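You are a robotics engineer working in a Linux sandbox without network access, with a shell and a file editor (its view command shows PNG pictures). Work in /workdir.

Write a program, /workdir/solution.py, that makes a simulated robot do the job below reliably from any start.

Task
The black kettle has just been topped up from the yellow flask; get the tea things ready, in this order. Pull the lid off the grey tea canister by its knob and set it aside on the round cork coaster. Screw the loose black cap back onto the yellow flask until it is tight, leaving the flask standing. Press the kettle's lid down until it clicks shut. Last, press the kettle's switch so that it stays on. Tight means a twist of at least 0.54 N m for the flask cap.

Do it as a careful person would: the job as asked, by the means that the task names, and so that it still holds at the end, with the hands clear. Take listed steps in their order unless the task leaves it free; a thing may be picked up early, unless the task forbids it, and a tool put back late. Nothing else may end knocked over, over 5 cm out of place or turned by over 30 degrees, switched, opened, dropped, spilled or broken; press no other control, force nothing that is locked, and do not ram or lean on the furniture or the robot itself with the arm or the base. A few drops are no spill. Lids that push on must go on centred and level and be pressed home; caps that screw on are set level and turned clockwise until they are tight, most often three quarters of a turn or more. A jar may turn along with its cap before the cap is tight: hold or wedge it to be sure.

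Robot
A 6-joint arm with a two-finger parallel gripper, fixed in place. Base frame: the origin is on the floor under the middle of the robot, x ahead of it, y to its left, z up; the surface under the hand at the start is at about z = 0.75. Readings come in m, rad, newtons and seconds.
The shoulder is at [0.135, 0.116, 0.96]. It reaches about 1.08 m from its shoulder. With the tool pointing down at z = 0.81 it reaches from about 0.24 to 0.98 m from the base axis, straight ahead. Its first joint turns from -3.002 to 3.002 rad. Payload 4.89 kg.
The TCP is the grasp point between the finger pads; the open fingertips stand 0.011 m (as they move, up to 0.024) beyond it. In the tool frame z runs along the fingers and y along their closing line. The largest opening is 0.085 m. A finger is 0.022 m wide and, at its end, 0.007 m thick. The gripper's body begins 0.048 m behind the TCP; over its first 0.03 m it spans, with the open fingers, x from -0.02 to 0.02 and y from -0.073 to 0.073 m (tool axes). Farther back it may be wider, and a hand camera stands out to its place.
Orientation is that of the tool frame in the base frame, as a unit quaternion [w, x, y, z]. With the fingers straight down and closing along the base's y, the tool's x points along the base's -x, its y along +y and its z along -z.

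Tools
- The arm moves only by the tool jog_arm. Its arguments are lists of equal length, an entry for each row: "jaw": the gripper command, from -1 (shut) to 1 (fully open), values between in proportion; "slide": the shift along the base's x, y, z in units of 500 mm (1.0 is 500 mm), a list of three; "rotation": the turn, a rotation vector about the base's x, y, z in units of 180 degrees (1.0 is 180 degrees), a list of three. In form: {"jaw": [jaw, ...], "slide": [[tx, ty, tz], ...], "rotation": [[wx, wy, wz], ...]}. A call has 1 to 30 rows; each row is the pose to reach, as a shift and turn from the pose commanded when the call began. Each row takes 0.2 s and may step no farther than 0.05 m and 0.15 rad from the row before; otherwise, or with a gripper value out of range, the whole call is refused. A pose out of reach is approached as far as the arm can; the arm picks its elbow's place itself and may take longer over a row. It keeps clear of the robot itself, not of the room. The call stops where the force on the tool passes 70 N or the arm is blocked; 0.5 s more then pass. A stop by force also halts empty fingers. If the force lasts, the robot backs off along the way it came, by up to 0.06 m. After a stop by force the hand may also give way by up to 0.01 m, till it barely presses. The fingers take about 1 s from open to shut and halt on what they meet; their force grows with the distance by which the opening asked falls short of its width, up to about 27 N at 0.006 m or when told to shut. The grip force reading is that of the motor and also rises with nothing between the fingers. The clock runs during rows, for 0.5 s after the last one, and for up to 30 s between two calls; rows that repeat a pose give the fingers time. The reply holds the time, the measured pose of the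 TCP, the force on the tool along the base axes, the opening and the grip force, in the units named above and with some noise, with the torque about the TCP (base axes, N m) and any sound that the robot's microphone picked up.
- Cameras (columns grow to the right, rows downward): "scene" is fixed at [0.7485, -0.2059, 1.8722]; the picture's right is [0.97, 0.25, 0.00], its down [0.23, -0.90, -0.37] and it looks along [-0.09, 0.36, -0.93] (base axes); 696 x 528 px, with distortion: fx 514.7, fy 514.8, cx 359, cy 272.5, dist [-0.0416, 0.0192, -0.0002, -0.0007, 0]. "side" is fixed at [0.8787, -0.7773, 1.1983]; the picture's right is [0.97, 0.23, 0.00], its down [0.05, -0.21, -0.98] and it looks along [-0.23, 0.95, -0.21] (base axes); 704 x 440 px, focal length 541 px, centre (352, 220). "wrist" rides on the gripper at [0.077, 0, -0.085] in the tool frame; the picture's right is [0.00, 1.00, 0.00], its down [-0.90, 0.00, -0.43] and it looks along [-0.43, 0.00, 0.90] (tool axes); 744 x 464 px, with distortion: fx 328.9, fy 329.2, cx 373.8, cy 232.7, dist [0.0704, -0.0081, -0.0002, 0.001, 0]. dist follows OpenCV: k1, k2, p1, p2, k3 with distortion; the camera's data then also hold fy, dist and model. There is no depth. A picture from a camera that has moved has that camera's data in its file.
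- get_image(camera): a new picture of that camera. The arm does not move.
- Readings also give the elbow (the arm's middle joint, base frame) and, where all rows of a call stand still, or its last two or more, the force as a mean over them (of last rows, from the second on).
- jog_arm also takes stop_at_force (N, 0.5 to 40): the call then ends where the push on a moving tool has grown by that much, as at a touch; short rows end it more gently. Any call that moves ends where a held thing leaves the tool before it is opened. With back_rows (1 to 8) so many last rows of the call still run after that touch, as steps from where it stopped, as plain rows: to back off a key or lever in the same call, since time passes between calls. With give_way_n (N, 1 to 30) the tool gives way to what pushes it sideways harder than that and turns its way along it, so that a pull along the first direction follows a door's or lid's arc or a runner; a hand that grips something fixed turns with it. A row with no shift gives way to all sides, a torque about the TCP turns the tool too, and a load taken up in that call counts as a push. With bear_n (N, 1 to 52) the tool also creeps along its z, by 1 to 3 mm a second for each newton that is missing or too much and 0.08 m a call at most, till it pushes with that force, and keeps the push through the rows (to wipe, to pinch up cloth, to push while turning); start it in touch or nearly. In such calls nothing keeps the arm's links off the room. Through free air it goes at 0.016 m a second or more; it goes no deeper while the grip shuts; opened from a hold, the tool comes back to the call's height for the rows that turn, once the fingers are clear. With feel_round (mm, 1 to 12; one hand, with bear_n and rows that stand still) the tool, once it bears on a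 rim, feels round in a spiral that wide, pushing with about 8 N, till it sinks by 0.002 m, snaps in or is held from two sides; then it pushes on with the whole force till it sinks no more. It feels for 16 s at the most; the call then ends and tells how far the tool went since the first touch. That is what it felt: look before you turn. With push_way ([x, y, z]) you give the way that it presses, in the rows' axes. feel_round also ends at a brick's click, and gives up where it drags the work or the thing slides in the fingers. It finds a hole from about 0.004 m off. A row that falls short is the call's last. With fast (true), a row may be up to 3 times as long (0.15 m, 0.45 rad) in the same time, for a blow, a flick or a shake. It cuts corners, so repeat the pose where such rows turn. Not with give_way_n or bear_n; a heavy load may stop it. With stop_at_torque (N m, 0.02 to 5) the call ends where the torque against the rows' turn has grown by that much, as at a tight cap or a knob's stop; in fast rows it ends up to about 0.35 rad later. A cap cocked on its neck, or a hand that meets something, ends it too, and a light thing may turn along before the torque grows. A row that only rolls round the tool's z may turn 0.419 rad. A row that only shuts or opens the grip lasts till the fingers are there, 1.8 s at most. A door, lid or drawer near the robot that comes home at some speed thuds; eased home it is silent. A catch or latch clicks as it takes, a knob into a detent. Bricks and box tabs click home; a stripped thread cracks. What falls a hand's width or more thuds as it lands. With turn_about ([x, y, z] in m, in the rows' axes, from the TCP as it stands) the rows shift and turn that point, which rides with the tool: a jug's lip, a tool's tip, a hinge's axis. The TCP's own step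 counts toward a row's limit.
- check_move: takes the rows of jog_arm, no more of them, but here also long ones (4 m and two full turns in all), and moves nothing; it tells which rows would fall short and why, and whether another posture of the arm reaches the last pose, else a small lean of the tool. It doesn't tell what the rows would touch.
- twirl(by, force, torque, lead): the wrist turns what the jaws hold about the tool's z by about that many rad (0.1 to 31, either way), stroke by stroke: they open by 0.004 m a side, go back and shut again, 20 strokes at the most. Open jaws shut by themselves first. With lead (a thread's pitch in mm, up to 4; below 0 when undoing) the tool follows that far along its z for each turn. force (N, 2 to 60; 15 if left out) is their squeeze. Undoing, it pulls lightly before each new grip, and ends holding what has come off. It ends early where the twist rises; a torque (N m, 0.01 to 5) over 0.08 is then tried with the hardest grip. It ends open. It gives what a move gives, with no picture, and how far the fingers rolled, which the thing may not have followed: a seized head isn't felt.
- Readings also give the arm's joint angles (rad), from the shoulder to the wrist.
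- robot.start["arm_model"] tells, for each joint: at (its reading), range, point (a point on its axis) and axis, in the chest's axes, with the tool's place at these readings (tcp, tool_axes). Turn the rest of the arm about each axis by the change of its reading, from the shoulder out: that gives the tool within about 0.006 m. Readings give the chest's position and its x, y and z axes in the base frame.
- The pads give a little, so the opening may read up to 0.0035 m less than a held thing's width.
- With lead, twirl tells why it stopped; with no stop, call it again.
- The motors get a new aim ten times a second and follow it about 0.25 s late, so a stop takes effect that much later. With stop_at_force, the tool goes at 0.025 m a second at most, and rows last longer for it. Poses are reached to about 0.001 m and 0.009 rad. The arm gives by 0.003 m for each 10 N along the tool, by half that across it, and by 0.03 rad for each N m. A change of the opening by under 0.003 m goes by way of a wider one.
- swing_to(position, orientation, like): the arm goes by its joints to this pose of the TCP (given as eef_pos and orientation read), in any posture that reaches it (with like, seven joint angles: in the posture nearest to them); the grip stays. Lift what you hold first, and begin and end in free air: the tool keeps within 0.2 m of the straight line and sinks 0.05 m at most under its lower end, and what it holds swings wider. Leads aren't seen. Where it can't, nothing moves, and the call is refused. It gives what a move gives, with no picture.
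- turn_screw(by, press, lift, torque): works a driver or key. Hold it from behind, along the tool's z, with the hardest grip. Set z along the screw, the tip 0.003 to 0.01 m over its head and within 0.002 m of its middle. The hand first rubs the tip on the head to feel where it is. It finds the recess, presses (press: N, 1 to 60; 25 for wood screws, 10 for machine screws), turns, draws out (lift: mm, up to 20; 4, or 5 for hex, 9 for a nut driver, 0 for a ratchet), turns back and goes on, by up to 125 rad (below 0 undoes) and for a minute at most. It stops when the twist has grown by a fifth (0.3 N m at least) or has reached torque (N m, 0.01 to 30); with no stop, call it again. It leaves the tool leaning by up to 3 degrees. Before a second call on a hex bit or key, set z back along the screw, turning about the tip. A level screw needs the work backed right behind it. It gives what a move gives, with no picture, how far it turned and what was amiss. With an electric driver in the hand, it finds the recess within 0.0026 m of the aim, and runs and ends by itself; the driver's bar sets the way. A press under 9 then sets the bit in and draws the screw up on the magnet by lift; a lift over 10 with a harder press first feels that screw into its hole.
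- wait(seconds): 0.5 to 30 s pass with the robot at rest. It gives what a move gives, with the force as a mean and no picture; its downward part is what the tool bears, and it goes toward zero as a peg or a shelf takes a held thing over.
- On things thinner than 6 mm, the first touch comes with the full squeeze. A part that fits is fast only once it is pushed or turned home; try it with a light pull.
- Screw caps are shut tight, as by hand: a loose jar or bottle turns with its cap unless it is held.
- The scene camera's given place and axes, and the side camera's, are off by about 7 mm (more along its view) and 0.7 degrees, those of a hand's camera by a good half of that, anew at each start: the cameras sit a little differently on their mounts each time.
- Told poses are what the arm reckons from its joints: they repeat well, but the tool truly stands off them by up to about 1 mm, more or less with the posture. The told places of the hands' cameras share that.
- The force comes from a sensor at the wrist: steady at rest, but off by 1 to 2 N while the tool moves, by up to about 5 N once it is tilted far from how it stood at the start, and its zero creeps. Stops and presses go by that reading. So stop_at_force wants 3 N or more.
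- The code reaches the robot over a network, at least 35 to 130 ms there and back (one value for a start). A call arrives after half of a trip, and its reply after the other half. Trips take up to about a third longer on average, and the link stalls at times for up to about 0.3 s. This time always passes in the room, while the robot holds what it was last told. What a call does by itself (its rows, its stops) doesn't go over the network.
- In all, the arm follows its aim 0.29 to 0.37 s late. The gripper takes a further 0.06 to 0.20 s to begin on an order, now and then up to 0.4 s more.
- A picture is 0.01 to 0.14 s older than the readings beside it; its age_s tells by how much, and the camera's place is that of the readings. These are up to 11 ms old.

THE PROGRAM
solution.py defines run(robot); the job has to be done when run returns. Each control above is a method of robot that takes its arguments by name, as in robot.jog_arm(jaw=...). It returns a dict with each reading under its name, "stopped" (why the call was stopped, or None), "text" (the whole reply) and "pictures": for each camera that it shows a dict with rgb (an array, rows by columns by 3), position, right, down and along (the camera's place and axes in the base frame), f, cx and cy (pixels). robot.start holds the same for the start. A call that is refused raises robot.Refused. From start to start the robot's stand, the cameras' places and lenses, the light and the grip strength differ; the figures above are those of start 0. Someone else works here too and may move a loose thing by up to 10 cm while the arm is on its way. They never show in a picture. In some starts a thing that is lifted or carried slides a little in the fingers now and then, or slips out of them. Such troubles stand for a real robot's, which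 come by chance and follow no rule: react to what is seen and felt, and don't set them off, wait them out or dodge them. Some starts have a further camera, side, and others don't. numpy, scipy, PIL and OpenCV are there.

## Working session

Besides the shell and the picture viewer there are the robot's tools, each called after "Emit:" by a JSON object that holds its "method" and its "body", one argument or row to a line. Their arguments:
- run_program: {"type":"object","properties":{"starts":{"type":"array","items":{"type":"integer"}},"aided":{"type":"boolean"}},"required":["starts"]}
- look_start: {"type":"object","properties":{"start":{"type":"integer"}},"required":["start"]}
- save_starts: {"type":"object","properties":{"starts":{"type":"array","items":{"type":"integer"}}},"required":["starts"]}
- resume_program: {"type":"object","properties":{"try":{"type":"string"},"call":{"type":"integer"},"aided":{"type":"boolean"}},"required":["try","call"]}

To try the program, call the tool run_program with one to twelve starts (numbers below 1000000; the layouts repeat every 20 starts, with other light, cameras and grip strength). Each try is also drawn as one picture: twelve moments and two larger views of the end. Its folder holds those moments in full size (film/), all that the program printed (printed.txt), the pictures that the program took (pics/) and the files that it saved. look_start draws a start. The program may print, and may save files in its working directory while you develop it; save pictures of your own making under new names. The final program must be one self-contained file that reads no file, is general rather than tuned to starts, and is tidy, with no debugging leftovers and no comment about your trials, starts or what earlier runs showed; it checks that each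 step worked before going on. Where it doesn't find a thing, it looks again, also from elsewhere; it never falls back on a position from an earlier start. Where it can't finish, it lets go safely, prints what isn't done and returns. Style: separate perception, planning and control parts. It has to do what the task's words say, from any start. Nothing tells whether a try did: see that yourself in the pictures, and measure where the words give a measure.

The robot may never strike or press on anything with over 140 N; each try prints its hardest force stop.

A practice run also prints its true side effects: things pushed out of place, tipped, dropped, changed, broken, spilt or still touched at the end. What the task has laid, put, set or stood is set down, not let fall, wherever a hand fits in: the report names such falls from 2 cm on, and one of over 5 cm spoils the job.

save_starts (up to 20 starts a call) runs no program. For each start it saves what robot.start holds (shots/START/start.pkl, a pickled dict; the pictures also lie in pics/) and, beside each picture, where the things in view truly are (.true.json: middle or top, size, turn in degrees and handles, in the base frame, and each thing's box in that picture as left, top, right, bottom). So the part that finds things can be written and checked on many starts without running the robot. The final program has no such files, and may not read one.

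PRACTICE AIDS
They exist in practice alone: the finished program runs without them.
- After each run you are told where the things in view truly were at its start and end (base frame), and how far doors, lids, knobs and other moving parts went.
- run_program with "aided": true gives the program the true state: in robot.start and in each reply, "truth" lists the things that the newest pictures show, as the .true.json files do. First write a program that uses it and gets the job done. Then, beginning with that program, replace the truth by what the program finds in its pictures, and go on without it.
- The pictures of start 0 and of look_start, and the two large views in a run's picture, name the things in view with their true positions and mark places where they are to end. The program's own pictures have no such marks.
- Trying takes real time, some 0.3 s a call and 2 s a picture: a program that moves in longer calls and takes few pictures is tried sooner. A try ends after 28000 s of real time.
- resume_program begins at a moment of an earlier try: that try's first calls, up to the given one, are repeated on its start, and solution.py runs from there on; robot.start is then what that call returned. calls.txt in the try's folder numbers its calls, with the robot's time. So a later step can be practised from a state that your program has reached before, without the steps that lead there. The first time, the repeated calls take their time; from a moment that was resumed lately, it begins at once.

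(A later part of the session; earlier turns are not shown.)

```bash
cd /workdir && ls && ls runs | tail -20 && cat runs/025_start23/log.txt | head -150
```

```text
dev
pics
runs
shots
solution.py
src
start0
023_start0
023_start1
023_start4
023_start8
023_start9
024_start2
024_start3
024_start6
025_start20
025_start21
025_start22
025_start23
025_start24
025_start25
025_start26
025_start27
025_start28
025_start29
025_start30
025_start31
  1 picture scene
      search 0.93 cap [ 0.724 -0.16   0.75 ] yaw 0.0 err 
      search 0.91 coaster [ 1.052 -0.102  0.75 ] yaw 0.0 err 
      search 0.63 flask [ 0.607  -0.0795  0.75  ] yaw 0.0 err [7.  0.5]
      search 0.53 kettle [ 0.308 -0.04   0.75 ] yaw 162.0 err 
      search 0.95 lid [ 0.9025 -0.081   0.871 ] yaw 0.0 err 
  2 t9 measure/travel/reach n19 p[0.6501, -0.0524, 1.1192] F[-0.1, -0.1, -0.4] M[0.01, -0.01, 0.02] g0.0853  
  3 picture wrist
      search 0.86 flask [ 0.601  -0.0795  0.75  ] yaw 0.0 err [1.  0.5]
      fit 1.00 flask [ 0.6008 -0.0785  0.7485] yaw 0.0 err [0.8 1.5]
  4 t13 measure/travel/reach n14 p[0.6425, -0.0828, 1.0158] F[-0.2, -0.6, 0.2] M[0.08, -0.02, 0.0] g0.0853  
  5 picture wrist
      search 0.83 flask [ 0.6008 -0.08    0.75  ] yaw 0.0 err [0.8 0. ]
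      fit 1.00 flask [ 0.5998 -0.0805  0.7526] yaw 0.0 err [-0.2 -0.5]
  6 t16 measure/travel/reach n14 p[0.6377, -0.0463, 1.1212] F[-0.2, -1.1, -0.5] M[0.17, -0.02, 0.0] g0.0853  
  7 picture wrist
      search 0.87 flask [ 0.5983 -0.0775  0.75  ] yaw 0.0 err [-1.7  2.5]
      fit 1.00 flask [ 0.5984 -0.0787  0.7475] yaw 0.0 err [-1.6  1.3]
  8 t20 measure/travel/reach n14 p[0.5927, -0.1201, 1.0152] F[-0.3, 0.2, 0.0] M[-0.04, -0.02, 0.02] g0.0853  
  9 picture wrist
      search 0.85 flask [ 0.6014 -0.0772  0.75  ] yaw 0.0 err [1.4 2.8]
      fit 0.92 flask [ 0.6018 -0.0768  0.7522] yaw 0.0 err [1.8 3.2]
      mount [ 0.8  0.7  1.6 -1.4  1.2 -4.8] mouth [ 0.6004 -0.0784  0.9621] worst 0.46
 10 t23 measure/travel/reach n8 p[0.8456, -0.0787, 1.0088] F[-2.5, 0.0, -0.3] M[0.0, -0.33, 0.04] g0.0853  
 11 picture wrist
      search 0.96 lid [ 0.8995 -0.078   0.871 ] yaw 0.0 err [-0.5  2. ]
      fit 1.00 lid [ 0.9001 -0.0781  0.8709] yaw 0.0 err [0.1 1.9]
      fit 1.00 lid [ 0.9001 -0.0781  0.871 ] yaw 0.0 err [0.1 1.9]
 12 t24 measure/travel/reach n4 p[0.9128, -0.0713, 1.0675] F[-2.7, -0.3, -0.9] M[0.04, -0.38, 0.05] g0.0853  
 13 picture wrist
      search 0.95 coaster [ 1.05  -0.098  0.75 ] yaw 0.0 err [0. 2.]
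      fit 0.98 coaster [ 1.0507 -0.098   0.75  ] yaw 0.0 err [0.7 2. ]
 14 t30 move_lid/carry_lid/set_gap n1 p[0.9129, -0.0713, 1.0675] F[-2.4, -0.4, -0.9] M[0.04, -0.37, 0.06] g0.0441  
 15 t36 confirm/travel/reach n22 p[0.8999, -0.0715, 1.0387] F[-1.7, -0.9, 0.4] M[0.13, -0.18, 0.15] g0.0441  
 16 t41 confirm/travel/reach n22 p[0.8842, -0.0714, 1.019] F[-1.1, -0.9, 1.2] M[0.16, -0.07, 0.18] g0.0441  
 17 t42 confirm/travel/reach n2 p[0.8876, -0.0718, 1.006] F[-1.6, -0.6, 0.9] M[0.11, -0.13, 0.17] g0.0441  
 18 t44 confirm/travel/reach n4 p[0.8945, -0.074, 0.98] F[-1.8, -1.1, 1.0] M[0.18, -0.17, 0.23] g0.0441  
 19 picture wrist
      search 0.76 lid [ 0.9001 -0.0781  0.871 ] yaw 0.0 err [0.1 1.9]
      fit 1.00 lid [ 0.8999 -0.0781  0.8702] yaw 0.0 err [-0.1  1.9]
      fit 1.00 lid [ 0.8999 -0.0781  0.871 ] yaw 0.0 err [-0.1  1.9]
      search 0.93 coaster [ 1.0487 -0.098   0.75  ] yaw 0.0 err [-1.3  2. ]
      fit 1.00 coaster [ 1.0499 -0.0982  0.75  ] yaw 0.0 err [-0.1  1.8]
 20 t45 close_on/settle/reach n2 p[0.8946, -0.0726, 0.9795] F[-0.6, -1.5, 1.7] M[0.27, 0.01, 0.18] g0.0441  
 21 t48 take/close_on/reach n12 p[0.8948, -0.0726, 0.9247] F[-1.0, -1.0, 1.2] M[0.2, -0.06, 0.15] g0.0441  
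      in hand lid [-10.3   1.7  31.3] tilt 0 yaw -90.0 flask [0.6, -0.08, 0.856] -90.0 rel 0.0
 22 t50 take/close_on/grip n2 p[0.8947, -0.0727, 0.9248] F[-0.9, -1.5, 1.3] M[0.18, 0.03, 0.11] g0.0212  
      in hand lid [-10.4   0.1  31.3] tilt 0 yaw -90.0 flask [0.6, -0.08, 0.856] -90.0 rel 0.0
 23 t52 move_lid/carry_lid/take n6 p[0.8947, -0.0731, 0.9367] F[-1.3, -1.0, -0.2] M[0.13, -0.13, 0.17] g0.0212  ['heard: pop']
      in hand lid [-9.9  0.5 31.5] tilt 0 yaw -90.0 flask [0.6, -0.08, 0.856] -90.0 rel 0.0
 24 t56 move_lid/carry_lid/reach n17 p[1.0492, -0.0807, 0.8901] F[-1.0, -0.7, 0.3] M[0.13, -0.07, 0.16] g0.0212  
      in hand lid [-10.9   1.9  31.4] tilt 5 yaw -90.0 flask [0.6, -0.08, 0.856] -90.0 rel 0.0
 25 t59 move_lid/carry_lid/reach n12 p[1.0484, -0.0818, 0.8246] F[-1.5, -0.9, 0.0] M[0.15, -0.15, 0.19] g0.0212  
      in hand lid [-10.2   1.2  31.2] tilt 5 yaw -90.0 flask [0.6, -0.08, 0.856] -90.0 rel 0.0
 26 t62 move_lid/carry_lid/lower_to_touch n16 p[1.0482, -0.0821, 0.8084] F[-0.6, -1.2, 1.0] M[0.19, -0.15, 0.14] g0.0212 stopped in row 11: the force on the tool changed by as much as was ask 
      in hand lid [-10.2   2.3  31. ] tilt 5 yaw -90.0 flask [0.6, -0.08, 0.856] -90.0 rel 0.0
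 27 t64 carry_lid/let_go/set_gap n1 p[1.0482, -0.0821, 0.8084] F[-0.8, -0.5, 0.6] M[0.1, -0.07, 0.12] g0.0447  
      in hand lid [-11.3   0.8  32.7] tilt 4 yaw -90.0 flask [0.6, -0.08, 0.856] -90.0 rel 0.0
 28 t66 move_lid/carry_lid/reach n9 p[1.0369, -0.0805, 0.9571] F[-1.8, -1.2, 0.0] M[0.14, -0.22, 0.21] g0.0447  
 29 t72 measure/travel/reach n22 p[0.9541, -0.0736, 1.1401] F[-1.7, -1.0, 0.1] M[0.13, -0.2, 0.16] g0.0447  
 30 t77 measure/travel/reach n22 p[0.8784, -0.0582, 1.1356] F[-2.2, -0.9, -0.7] M[0.11, -0.3, 0.13] g0.0447  
 31 t80 measure/travel/reach n10 p[0.895, -0.0621, 1.0093] F[-2.8, -0.4, -1.1] M[0.06, -0.4, 0.06] g0.0447  
 32 picture wrist
      search 0.98 lid [ 1.0539 -0.0865  0.753 ] yaw 0.0 err [-0.1  2.5]
      fit 0.97 lid [ 1.0529 -0.0862  0.7559] yaw 0.0 err [-1.1  2.8]
      fit 0.93 lid [ 1.0544 -0.0864  0.753 ] yaw 0.0 err [0.4 2.6]
      search 0.00 coaster [ 1.0499 -0.0982  0.75  ] yaw 0.0 err [-0.1  1.8]
 33 t81 persist/screw_on_cap/set_gap n1 p[0.8946, -0.062, 1.0099] F[-2.7, -0.3, -0.9] M[0.06, -0.36, 0.06] g0.0853  
 34 t84 measure/travel/reach n8 p[0.6538, -0.136, 1.0107] F[-1.4, 0.0, 0.4] M[0.02, -0.15, 0.03] g0.0853  
 35 picture wrist
      search 0.90 cap [ 0.718 -0.158  0.75 ] yaw 0.0 err [-2.  2.]
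      fit 0.97 cap [ 0.7204 -0.1584  0.75  ] yaw 0.0 err [0.4 1.6]
      search 0.81 flask [ 0.5989 -0.0784  0.75  ] yaw 0.0 err [-1.1  1.6]
      fit 1.00 flask [ 0.5998 -0.0782  0.75  ] yaw 0.0 err [-0.2  1.8]
!!!!! ('the hand has no room to take the cap',)
 36 t85 withdraw/let_go/set_gap n1 p[0.6539, -0.1354, 1.0097] F[-1.4, -0.3, -0.1] M[0.05, -0.18, 0.06] g0.0853  
 37 t86 persist/withdraw/back_off n2 p[0.6539, -0.1354, 1.0097] F[-1.3, -0.3, -0.1] M[0.04, -0.16, 0.05] g0.0853  
 38 t87 persist/screw_on_cap/set_gap n1 p[0.6539, -0.1354, 1.0097] F[-1.3, -0.2, -0.3] M[0.03, -0.16, 0.06] g0.0853  
 39 t88 measure/travel/reach n2 p[0.6506, -0.1341, 1.0108] F[-1.2, -0.4, -0.6] M[0.03, -0.19, 0.06] g0.0853  
 40 picture wrist
      search 0.90 cap [ 0.7184 -0.1584  0.75  ] yaw 0.0 err [-1.6  1.6]
      fit 0.98 cap [ 0.7209 -0.1583  0.75  ] yaw 0.0 err [0.9 1.7]
      search 0.84 flask [ 0.5998 -0.0782  0.75  ] yaw 0.0 err [-0.2  1.8]
      fit 1.00 flask [ 0.6    -0.0781  0.75  ] yaw 0.0 err [-0.   1.9]
!!!!! ('the hand has no room to take the cap',)
 41 t89 withdraw/let_go/set_gap n1 p[0.6505, -0.1341, 1.0109] F[-1.9, -0.4, -0.4] M[0.04, -0.27, 0.07] g0.0853  
 42 t90 persist/screw_on_cap/set_gap n1 p[0.6505, -0.1341, 1.0108] F[-1.7, -0.4, -0.4] M[0.05, -0.24, 0.06] g0.0853  
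 43 t91 measure/travel/reach n2 p[0.6506, -0.1331, 1.0097] F[-2.0, -0.5, -0.5] M[0.07, -0.27, 0.08] g0.0853  
 44 picture wrist
      search 0.90 cap [ 0.7189 -0.1583  0.75  ] yaw 0.0 err [-1.1  1.7]
      fit 0.99 cap [ 0.7205 -0.1583  0.75  ] yaw 0.0 err [0.5 1.7]
      search 0.84 flask [ 0.6    -0.0781  0.75  ] yaw 0.0 err [-0.   1.9]
      fit 1.00 flask [ 0.5994 -0.0782  0.75  ] yaw 0.0 err [-0.6  1.8]
!!!!! ('the hand has no room to take the cap',)
 45 t93 withdraw/let_go/set_gap n1 p[0.6506, -0.1331, 1.0097] F[-2.4, -0.5, -0.6] M[0.07, -0.33, 0.09] g0.0853  
 46 t94 persist/withdraw/back_off n2 p[0.6506, -0.1331, 1.0097] F[-2.5, -0.6, -0.5] M[0.08, -0.35, 0.09] g0.0853  
 47 t95 persist/screw_on_cap/set_gap n1 p[0.6506, -0.1331, 1.0097] F[-2.2, -0.5, -0.5] M[0.05, -0.3, 0.09] g0.0853  
 48 t96 measure/travel/reach n2 p[0.6503, -0.1336, 1.0098] F[-2.3, -0.3, -0.3] M[0.05, -0.32, 0.06] g0.0853  
 49 picture wrist
      search 0.89 cap [ 0.7185 -0.1583  0.75  ] yaw 0.0 err [-1.5  1.7]
      fit 0.98 cap [ 0.7204 -0.158   0.75  ] yaw 0.0 err [0.4 2. ]
      search 0.82 flask [ 0.5994 -0.0782  0.75  ] yaw 0.0 err [-0.6  1.8]
      fit 1.00 flask [ 0.5993 -0.078   0.75  ] yaw 0.0 err [-0.7  2. ]
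!!!!! ('the hand has no room to take the cap',)
 50 t97 withdraw/let_go/set_gap n1 p[0.6501, -0.1336, 1.01] F[-2.4, -0.7, -0.6] M[0.09, -0.36, 0.09] g0.0853  
 51 t98 persist/screw_on_cap/set_gap n1 p[0.6501, -0.1336, 1.01] F[-2.0, -0.6, -0.4] M[0.08, -0.28, 0.08] g0.0853  
 52 t99 measure/travel/reach n2 p[0.6499, -0.1338, 1.0101] F[-1.9, -0.2, -0.6] M[0.01, -0.27, 0.04] g0.0853  
 53 picture wrist
      search 0.90 cap [ 0.7184 -0.158   0.75  ] yaw 0.0 err [-1.6  2. ]
      fit 0.98 cap [ 0.7207 -0.158   0.75  ] yaw 0.0 err [0.7 2. ]
      search 0.85 flask [ 0.6008 -0.078   0.75  ] yaw 0.0 err [0.8 2. ]
      fit 1.00 flask [ 0.6001 -0.078   0.75  ] yaw 0.0 err [0.1 2. ]
!!!!! ('the hand has no room to take the cap',)
 54 t101 withdraw/let_go/set_gap n1 p[0.6499, -0.1338, 1.0101] F[-2.3, -0.3, -0.8] M[0.04, -0.35, 0.08] g0.0853  
```

```bash
cd /workdir && wc -l src/*.py && cat src/p1_common.py src/p2_perception.py
```

```text
   91 src/p1_common.py
  284 src/p2_perception.py
  382 src/p3_planning.py
  132 src/p4_control.py
  447 src/p5_task.py
 1336 total
"""Get the tea things ready: canister lid onto the coaster, flask capped, kettle shut and on.

The parts, in order: geometry, perception, planning, control and the job itself.
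Lengths are in metres and angles in radians; poses are in the robot's base frame.
"""
from copy import copy
from dataclasses import dataclass
from itertools import product

import cv2
import numpy as np
from scipy.ndimage import gaussian_filter1d
from scipy.spatial.distance import cdist
from scipy.spatial.transform import Rotation

# ======================================================================================
# Geometry
# ======================================================================================

UP = np.array([0.0, 0.0, 1.0])
TABLE_Z = 0.75
SAFE_Z = TABLE_Z + 0.26         # a TCP this high clears everything but the kettle's open lid
MAX_GAP = 0.085
CAMERA_IN_TOOL = np.array([0.077, 0.0, -0.085])

# Sizes of the things; heights count from each thing's foot.
CANISTER_RADIUS, CANISTER_HEIGHT = 0.053, 0.135
LID_RADIUS, LID_HEIGHT, LID_SKIRT = 0.056, 0.044, 0.014
KNOB_RADIUS, KNOB_LEVEL = 0.0104, 0.0395
COASTER_RADIUS, COASTER_HEIGHT = 0.050, 0.006
FLASK_RADIUS, FLASK_HEIGHT, MOUTH_RADIUS = 0.038, 0.212, 0.0197
CAP_RADIUS, CAP_HEIGHT = 0.028, 0.022
CAP_SEAT, CAP_HOME = 0.196, 0.193       # the cap's foot on the flask: laid on, and screwed down

# The kettle in its own frame: origin on the table under its axis, x towards the handle.
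KETTLE_HINGE = np.array([0.062, 0.0, 0.215])
KETTLE_LID_OPEN = np.radians(82)
KETTLE_LID_TOP = 0.221
KETTLE_SWITCH = np.array([0.055, -0.096, 0.042])


class Setback(Exception):
    """An attempt at a step of the job has not worked."""


def rotation(vector):
    return Rotation.from_rotvec(vector).as_matrix()


def rotation_between(first, second):
    """The rotation vector, about the base axes, that turns one frame into another."""
    return Rotation.from_matrix(second @ first.T).as_rotvec()


def level_direction(angle):
    return np.array([np.cos(angle), np.sin(angle), 0.0])


def bearing(vector):
    return np.arctan2(vector[1], vector[0])


def level_distance(first, second):
    return np.hypot(first[0] - second[0], first[1] - second[1])


def at_height(point, z):
    return np.array([point[0], point[1], z])


def hand_frame(heading, lean=0.0, roll=0.0):
    """Fingers down, tipped by lean towards heading; at roll 0 the camera trails behind them."""
    return (rotation([0, 0, heading]) @ rotation([0, -lean, 0]) @ np.diag([-1.0, 1.0, -1.0])
            @ rotation([0, 0, roll]))


def fingertip_reach(gap):
    """How far the fingertips stand beyond the TCP at this opening."""
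    return 0.024 - 0.013 * (gap / MAX_GAP) ** 3


@dataclass
class Place:
    """Where a thing stands: the middle of its foot and its turn about the vertical."""
    foot: np.ndarray
    yaw: float = 0.0

    def point(self, local):
        return self.foot + np.asarray(local) @ rotation([0, 0, self.yaw]).T


# ======================================================================================
# Perception
# ======================================================================================

class Picture:
    """A picture with its colour cast taken out, and the camera that took it."""

    def __init__(self, data, hiders, mount=np.zeros(6)):
        """hiders are spheres that block the view; mount corrects the camera's told pose."""
        axes = Rotation.from_matrix(np.array([data["right"], data["down"], data["along"]]).T).as_matrix()
        self.position = np.array(data["position"]) + axes @ mount[:3]
        self.axes = axes @ rotation(mount[3:])
        self.lens = np.array([[data["f"], 0, data["cx"]], [0, data.get("fy", data["f"]), data["cy"]], [0, 0, 1]])
        self.distortion = np.array(data.get("dist", np.zeros(5)), float)
        rgb = np.asarray(data["rgb"], np.float32) + 3
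        clear = self._clear_of(hiders, *rgb.shape[:2])
        light = rgb.mean(axis=2)
        grey = clear & (light > np.median(light[clear]))
        balanced = rgb / light[..., None] / np.median(rgb[grey] / light[grey, None], axis=0)
        self.pixels = np.dstack([balanced * light[..., None] / np.median(light[grey]), clear]).astype(np.float32)

    def _clear_of(self, spheres, rows, columns):
        grid = np.mgrid[2:columns:4, 2:rows:4].T.astype(float)
        slopes = cv2.undistortPoints(grid.reshape(-1, 1, 2), self.lens, self.distortion).reshape(-1, 2)
        rays = np.column_stack([slopes, np.ones(len(slopes))]) @ self.axes.T
        rays /= np.linalg.norm(rays, axis=1, keepdims=True)
        towards = spheres[:, :3] - self.position
        tangents = (towards ** 2).sum(axis=1) - spheres[:, 3] ** 2
        hidden = (rays @ towards[tangents > 0].T > np.sqrt(tangents[tangents > 0])).any(axis=1)
        return cv2.resize(hidden.reshape(grid.shape[:2]).astype(np.float32), (columns, rows)) == 0

    def behind(self, hiders):
        """The same picture with more spheres in the way."""
        picture = copy(self)
        picture.pixels = self.pixels.copy()
        picture.pixels[..., 3] *= self._clear_of(hiders, *self.pixels.shape[:2])
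        return picture

    def sample(self, points):
        """The colours at a grid of points in space, and whether each point is in view."""
        local = (points - self.position) @ self.axes
        depth = np.maximum(local[..., 2], 1e-3)
        x, y = local[..., 0] / depth, local[..., 1] / depth
        k1, k2, p1, p2, k3 = self.distortion
        square = np.minimum(x * x + y * y, 2.5)
        radial = 1 + square * (k1 + square * (k2 + square * k3))
        u = self.lens[0, 0] * (x * radial + 2 * p1 * x * y + p2 * (square + 2 * x * x)) + self.lens[0, 2]
        v = self.lens[1, 1] * (y * radial + 2 * p2 * x * y + p1 * (square + 2 * y * y)) + self.lens[1, 2]
        values = cv2.remap(self.pixels, u.astype(np.float32), v.astype(np.float32), cv2.INTER_LINEAR)
        return np.maximum(values[..., :3], 0.01), values[..., 3] > 0.99

    def cast(self, points, z):
        """Where points appear on the level plane at z, and how much larger."""
        scale = (self.position[2] - z) / np.maximum(self.position[2] - points[..., 2], 0.01)
        return self.position[:2] + (points[..., :2] - self.position[:2]) * scale[..., None], scale


def ramp(values, low, high):
    return np.clip((values - low) / (high - low), 0, 1)


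def tones_of(rgb, seen):
    """How much each colour in a patch is like each of the things' colours, from 0 to 1."""
    light = rgb.mean(axis=-1)
    light /= np.percentile(light[seen], 70)
    redness, yellowness = np.log(rgb[..., 0] / rgb[..., 1]), np.log(rgb[..., 1] / rgb[..., 2])
    yellow = ramp(yellowness, 0.6, 0.9) * ramp(light, 0.12, 0.22)
    tan = ramp(redness, 0.08, 0.16) * ramp(yellowness, 0.12, 0.25) * ramp(light, 0.25, 0.45) * (1 - yellow)
    grey = 1 - ramp(np.hypot(redness, yellowness), 0.15, 0.30)
    black = 1 - ramp(light, 0.45, 0.70)
    return {"yellow": yellow, "not yellow": 1 - yellow, "tan": tan, "not tan": 1 - tan,
            "black": black, "not black": 1 - black, "grey": grey,
            "dark grey": grey * (1 - ramp(light, 0.60, 0.80)), "light grey": grey * ramp(light, 0.45, 0.70)}


def discs(first, last=None, count=1):
    """A row of level discs, each as x, y, z, radius."""
    return np.linspace(first, first if last is None else last, count)


def grown(shape, margin):
    return shape + [0, 0, 0, margin]


@dataclass
class Look:
    """How a thing shows in a picture.

    layers are pairs of a shape (level discs in the thing's own frame) and the tone that
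    it has, each hiding those after it; a tone of None is left out of the comparison.
    Across the first shape's outline, the colours weighted by edge fall from inside out.
    """
    layers: list
    edge: tuple
    level: float
    cell: float
    half_cells: int
    least_score: float
    least_share: float = 0.7
    yaws: int = 1


def kettle_shapes():
    """The kettle with its base, handle and switch, and its lid as it stands open."""
    handle = [(0.062, 0, 0.198), (0.105, 0, 0.198), (0.118, 0, 0.180), (0.126, 0, 0.080),
              (0.112, 0, 0.060), (0.078, 0, 0.060)]
    parts = [discs((0, 0, 0.004, 0.090), (0, 0, 0.018, 0.090), 2),
             discs((0, 0, 0.025, 0.078), (0, 0, 0.210, 0.062), 10),
             discs((-0.040, 0, 0.205, 0.030), (-0.075, 0, 0.210, 0.008), 6)]
    parts += [discs((*first, 0.0105), (*last, 0.0105), 7) for first, last in zip(handle, handle[1:])]
    parts += [discs((*0.8 * KETTLE_SWITCH[:2], KETTLE_SWITCH[2], 0.005), (*KETTLE_SWITCH, 0.005), 4),
              discs((*KETTLE_SWITCH, 0.013))]
    lid = []
    for height in np.linspace(0.01, 0.11, 8):
        middle = KETTLE_HINGE + height * np.array([-1 / np.tan(KETTLE_LID_OPEN), 0, 1])
        half = np.array([0, np.sqrt(0.058 ** 2 - (height - 0.06) ** 2), 0])
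        lid.append(discs((*middle - half, 0.01), (*middle + half, 0.01), 10))
    return np.vstack(parts), np.vstack(lid)


def make_looks():
    warm, dark = (1, 0, -1), (-1 / 3, -1 / 3, -1 / 3)
    mouth = discs((0, 0, FLASK_HEIGHT, MOUTH_RADIUS))
    shoulder = discs((0, 0, 0.15, FLASK_RADIUS), (0, 0, FLASK_HEIGHT, MOUTH_RADIUS + 0.003), 6)
    knob = np.array([(0, 0, KNOB_LEVEL + 0.005 * np.sin(angle), KNOB_RADIUS * np.cos(angle))
                     for angle in np.linspace(-0.9, 0.9, 7)])
    cap = discs((0, 0, 0.001, CAP_RADIUS), (0, 0, CAP_HEIGHT, CAP_RADIUS), 4)
    coaster = discs((0, 0, COASTER_HEIGHT, COASTER_RADIUS))
    kettle, open_lid = kettle_shapes()
    return {"flask": Look([(mouth, "not yellow"), (shoulder, "yellow")],
                          edge=(-0.5, -0.5, 0.5), level=FLASK_HEIGHT, cell=0.0015, half_cells=40, least_score=0.3),
            "capped flask": Look([(cap + [0, 0, CAP_HOME, 0], "dark grey"), (shoulder, "yellow")],
                                 edge=(-0.5, -0.5, 0.5), level=FLASK_HEIGHT, cell=0.0015, half_cells=40,
                                 least_score=0.3, least_share=0.6),
            "lid": Look([(knob, "tan"), (grown(knob, 0.003), None), (grown(knob, 0.009), "grey"),
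                         (grown(knob, 0.018), "grey"), (discs((0, 0, 0.02, 0.048)), "light grey")],
                        edge=warm, level=KNOB_LEVEL, cell=0.0015, half_cells=36, least_score=0.4),
            "cap": Look([(cap, "dark grey"), (grown(cap, 0.003), None), (grown(cap, 0.02), "light grey")],
                        edge=dark, level=CAP_HEIGHT, cell=0.002, half_cells=30, least_score=0.5),
            "coaster": Look([(coaster, "tan"), (grown(coaster, 0.012), "not tan")],
                            edge=warm, level=COASTER_HEIGHT, cell=0.002, half_cells=34, least_score=0.4),
            "kettle": Look([(kettle, "black"), (open_lid, None), (grown(kettle, 0.015), "not black")],
                           edge=dark, level=0.1, cell=0.004, half_cells=55, least_score=0.27, least_share=0.35,
                           yaws=60)}


LOOKS = make_looks()


def silhouettes(picture, look, place):
    """The look's layers as masks on its plane, centred on the place."""
    casts = [picture.cast(place.point(shape[:, :3]), place.foot[2] + look.level) for shape, _ in look.layers]
    half = look.half_cells
    covered, masks = np.zeros((2 * half + 1,) * 2, np.uint8), []
    for (spots, scale), (shape, _) in zip(casts, look.layers):
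        before = covered.copy()
        circles = np.column_stack([spots - place.foot[:2], scale * shape[:, 3]]) / look.cell + [half, half, -0.5]
        for column, row, radius in np.round(16 * np.clip(circles, 0, 1000)).astype(int).tolist():
            cv2.circle(covered, (column, row), radius, 1, -1, shift=4)
        masks.append((covered - before).astype(np.float32))
    return masks


def slopes_of(image):
    return np.dstack(np.gradient(cv2.GaussianBlur(image.astype(np.float32), (0, 0), 1.0)))


def match(picture, look, near, reach, yaws=(0.0,)):
    """The place within reach of another that fits the look best, and its score from 0 to 1."""
    steps = int(reach / look.cell) + 1
    offsets = np.arange(-look.half_cells - steps, look.half_cells + steps + 1) * look.cell
    x, y = np.meshgrid(near[0] + offsets, near[1] + offsets)
    rgb, seen = picture.sample(np.dstack([x, y, np.full_like(x, near[2] + look.level)]))
    best = 0.0, Place(near)
    if seen.mean() < 0.1:
        return best
    tones = tones_of(rgb, seen)
    if any(tones[tone][seen].sum() < 20 for _, tone in look.layers if tone):
        return best
    edges = slopes_of(rgb @ np.array(look.edge)) / np.percentile(rgb[seen], 70)
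    edges /= np.hypot(np.linalg.norm(edges, axis=2, keepdims=True), 0.015)

    def share(values, weights, sizes):
        in_view = cv2.matchTemplate(seen.astype(np.float32), sizes, cv2.TM_CCORR)
        total = cv2.matchTemplate((values.T * seen.T).T.astype(np.float32), weights, cv2.TM_CCORR)
        return np.maximum(total, 0) / np.maximum(in_view, 0.4 * sizes.sum() + 1e-3)

    for yaw in yaws:
        masks = silhouettes(picture, look, Place(near, yaw))
        outline = slopes_of(masks[0])
        scores = share(edges, outline, np.linalg.norm(outline, axis=2))
        for mask, (_, tone) in zip(masks, look.layers):
            if tone:
                scores *= share(tones[tone], mask, mask)
        row, column = np.unravel_index(scores.argmax(), scores.shape)
        if scores[row, column] > best[0]:
            best = scores[row, column], Place(near + np.array([column - steps, row - steps, 0]) * look.cell, yaw)
    return best


def search(picture, look, spots, reach):
    """The best match within reach of any of these spots, and its score."""
    def score_of(found):
        return found[0]

    rough = sorted((match(picture, look, spot, reach) for spot in spots), key=score_of, reverse=True)
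    yaws = np.arange(look.yaws) * 2 * np.pi / look.yaws
    return max((match(picture, look, place.foot, 0.25 * look.half_cells * look.cell, yaws)
                for _, place in rough[:6]), key=score_of)


def fit_outline(picture, look, place, free_height=False):
    """The place that lays the look's outline on the picture's edges, and the share that fits."""
    shape = look.layers[0][0]
    angles = np.linspace(0, 2 * np.pi, 90, endpoint=False)
    around = np.column_stack([np.cos(angles), np.sin(angles), np.zeros_like(angles)])
    free = np.array([True, True, free_height, look.yaws > 1])
    share = 0.0
    for window in look.cell * np.array([3.0, 2.0, 1.5, 1.5]):
        centres, z = place.point(shape[:, :3]), place.foot[2] + look.level
        points = (centres[:, None] + shape[:, 3, None, None] * around).reshape(-1, 3)
        spots, scale = picture.cast(centres, z)
        outermost = (cdist(picture.cast(points, z)[0], spots) > shape[:, 3] * scale - 1e-5).all(axis=1)
        points, normals = points[outermost], np.tile(around, (len(shape), 1))[outermost]
        weights = np.repeat(shape[:, 3], len(around))[outermost]
        offsets = np.linspace(-window, window, 61)
        rgb, seen = picture.sample(points[:, None] + offsets[:, None] * normals[:, None])
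        fall = -gaussian_filter1d(rgb @ np.array(look.edge), 3.0, axis=1, order=1, mode="nearest")
        usable = seen.all(axis=1) & (fall.max(axis=1) > 0)
        if usable.sum() < 15:
            return place, 0.0
        strength, found = fall.max(axis=1)[usable], offsets[fall.argmax(axis=1)][usable]
        points, normals, weights = points[usable], normals[usable], weights[usable]
        rays, arms = points - picture.position, points - place.foot
        slopes = np.column_stack([normals[:, :2], -(normals * rays).sum(axis=1) / rays[:, 2],
                                  np.cross(arms, normals)[:, 2]])[:, free]
        sure, errors = weights * np.minimum(strength / np.median(strength), 1), found
        for spread in np.geomspace(window, look.cell / 4, 6):
            root = np.sqrt(sure / (1 + (errors / spread) ** 2) ** 2)
            change = np.zeros(4)
            change[free] = np.linalg.lstsq(slopes * root[:, None], found * root, rcond=None)[0]
            errors = found - slopes @ change[free]
        place = Place(place.foot + change[:3], place.yaw + change[3])
        share = weights[np.abs(errors) < look.cell / 2].sum() / weights.sum()
    return place, share


def locate(picture, look, spots, free_height=False):
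    """Measure a thing that lies within 0.12 m of one of these spots. None if it does not show well."""
    score, place = search(picture, look, spots, 0.12)
    if score < look.least_score:
        return None
    place, share = fit_outline(picture, look, place, free_height)
    return place if share > look.least_share else None


def lamp_is_lit(picture, kettle):
    """Whether the lamp in the kettle's switch shines: a bright spot in a blue glow."""
    offsets = np.linspace(-0.009, 0.009, 19)
    rgb, seen = picture.sample(kettle.point(KETTLE_SWITCH) + np.dstack(np.meshgrid(offsets, offsets, 0)))
    light = rgb.mean(axis=-1)
    return seen.all() and light.max() > 2 * np.median(light) and np.median(rgb[..., 2] / rgb[..., 0]) > 1.08


def fit_mount(sightings, z):
    """The hand camera's shift and turn on its mount, from sightings of one point at height z.

    Each sighting is a picture with the told camera pose and the point as measured in it.
    Also gives the point, and the largest error left across a line of sight.
    """
    rows, values = [], []
    for picture, point in sightings:
        local = (point - picture.position) @ picture.axes
        along = np.outer(local, local) / (local @ local)
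        weight = (np.eye(3) - along) / 0.0005 + along / 0.003
        rows.append(weight @ np.column_stack([picture.axes.T, -np.eye(3), np.cross(np.eye(3), local), -local]))
        values.append(weight @ (point @ picture.axes))
    priors = np.diag(1 / np.array([10, 10, 0.001, *[0.004] * 3, *[0.007] * 3, 0.02]))
    solution = np.linalg.lstsq(np.vstack([*rows, priors]),
                               np.concatenate([*values, priors[:, 2] * z]), rcond=None)[0]
    worst = max(np.linalg.norm(row @ solution - value) for row, value in zip(rows, values)) * 0.0005
    return solution[3:9], solution[:3], worst
```

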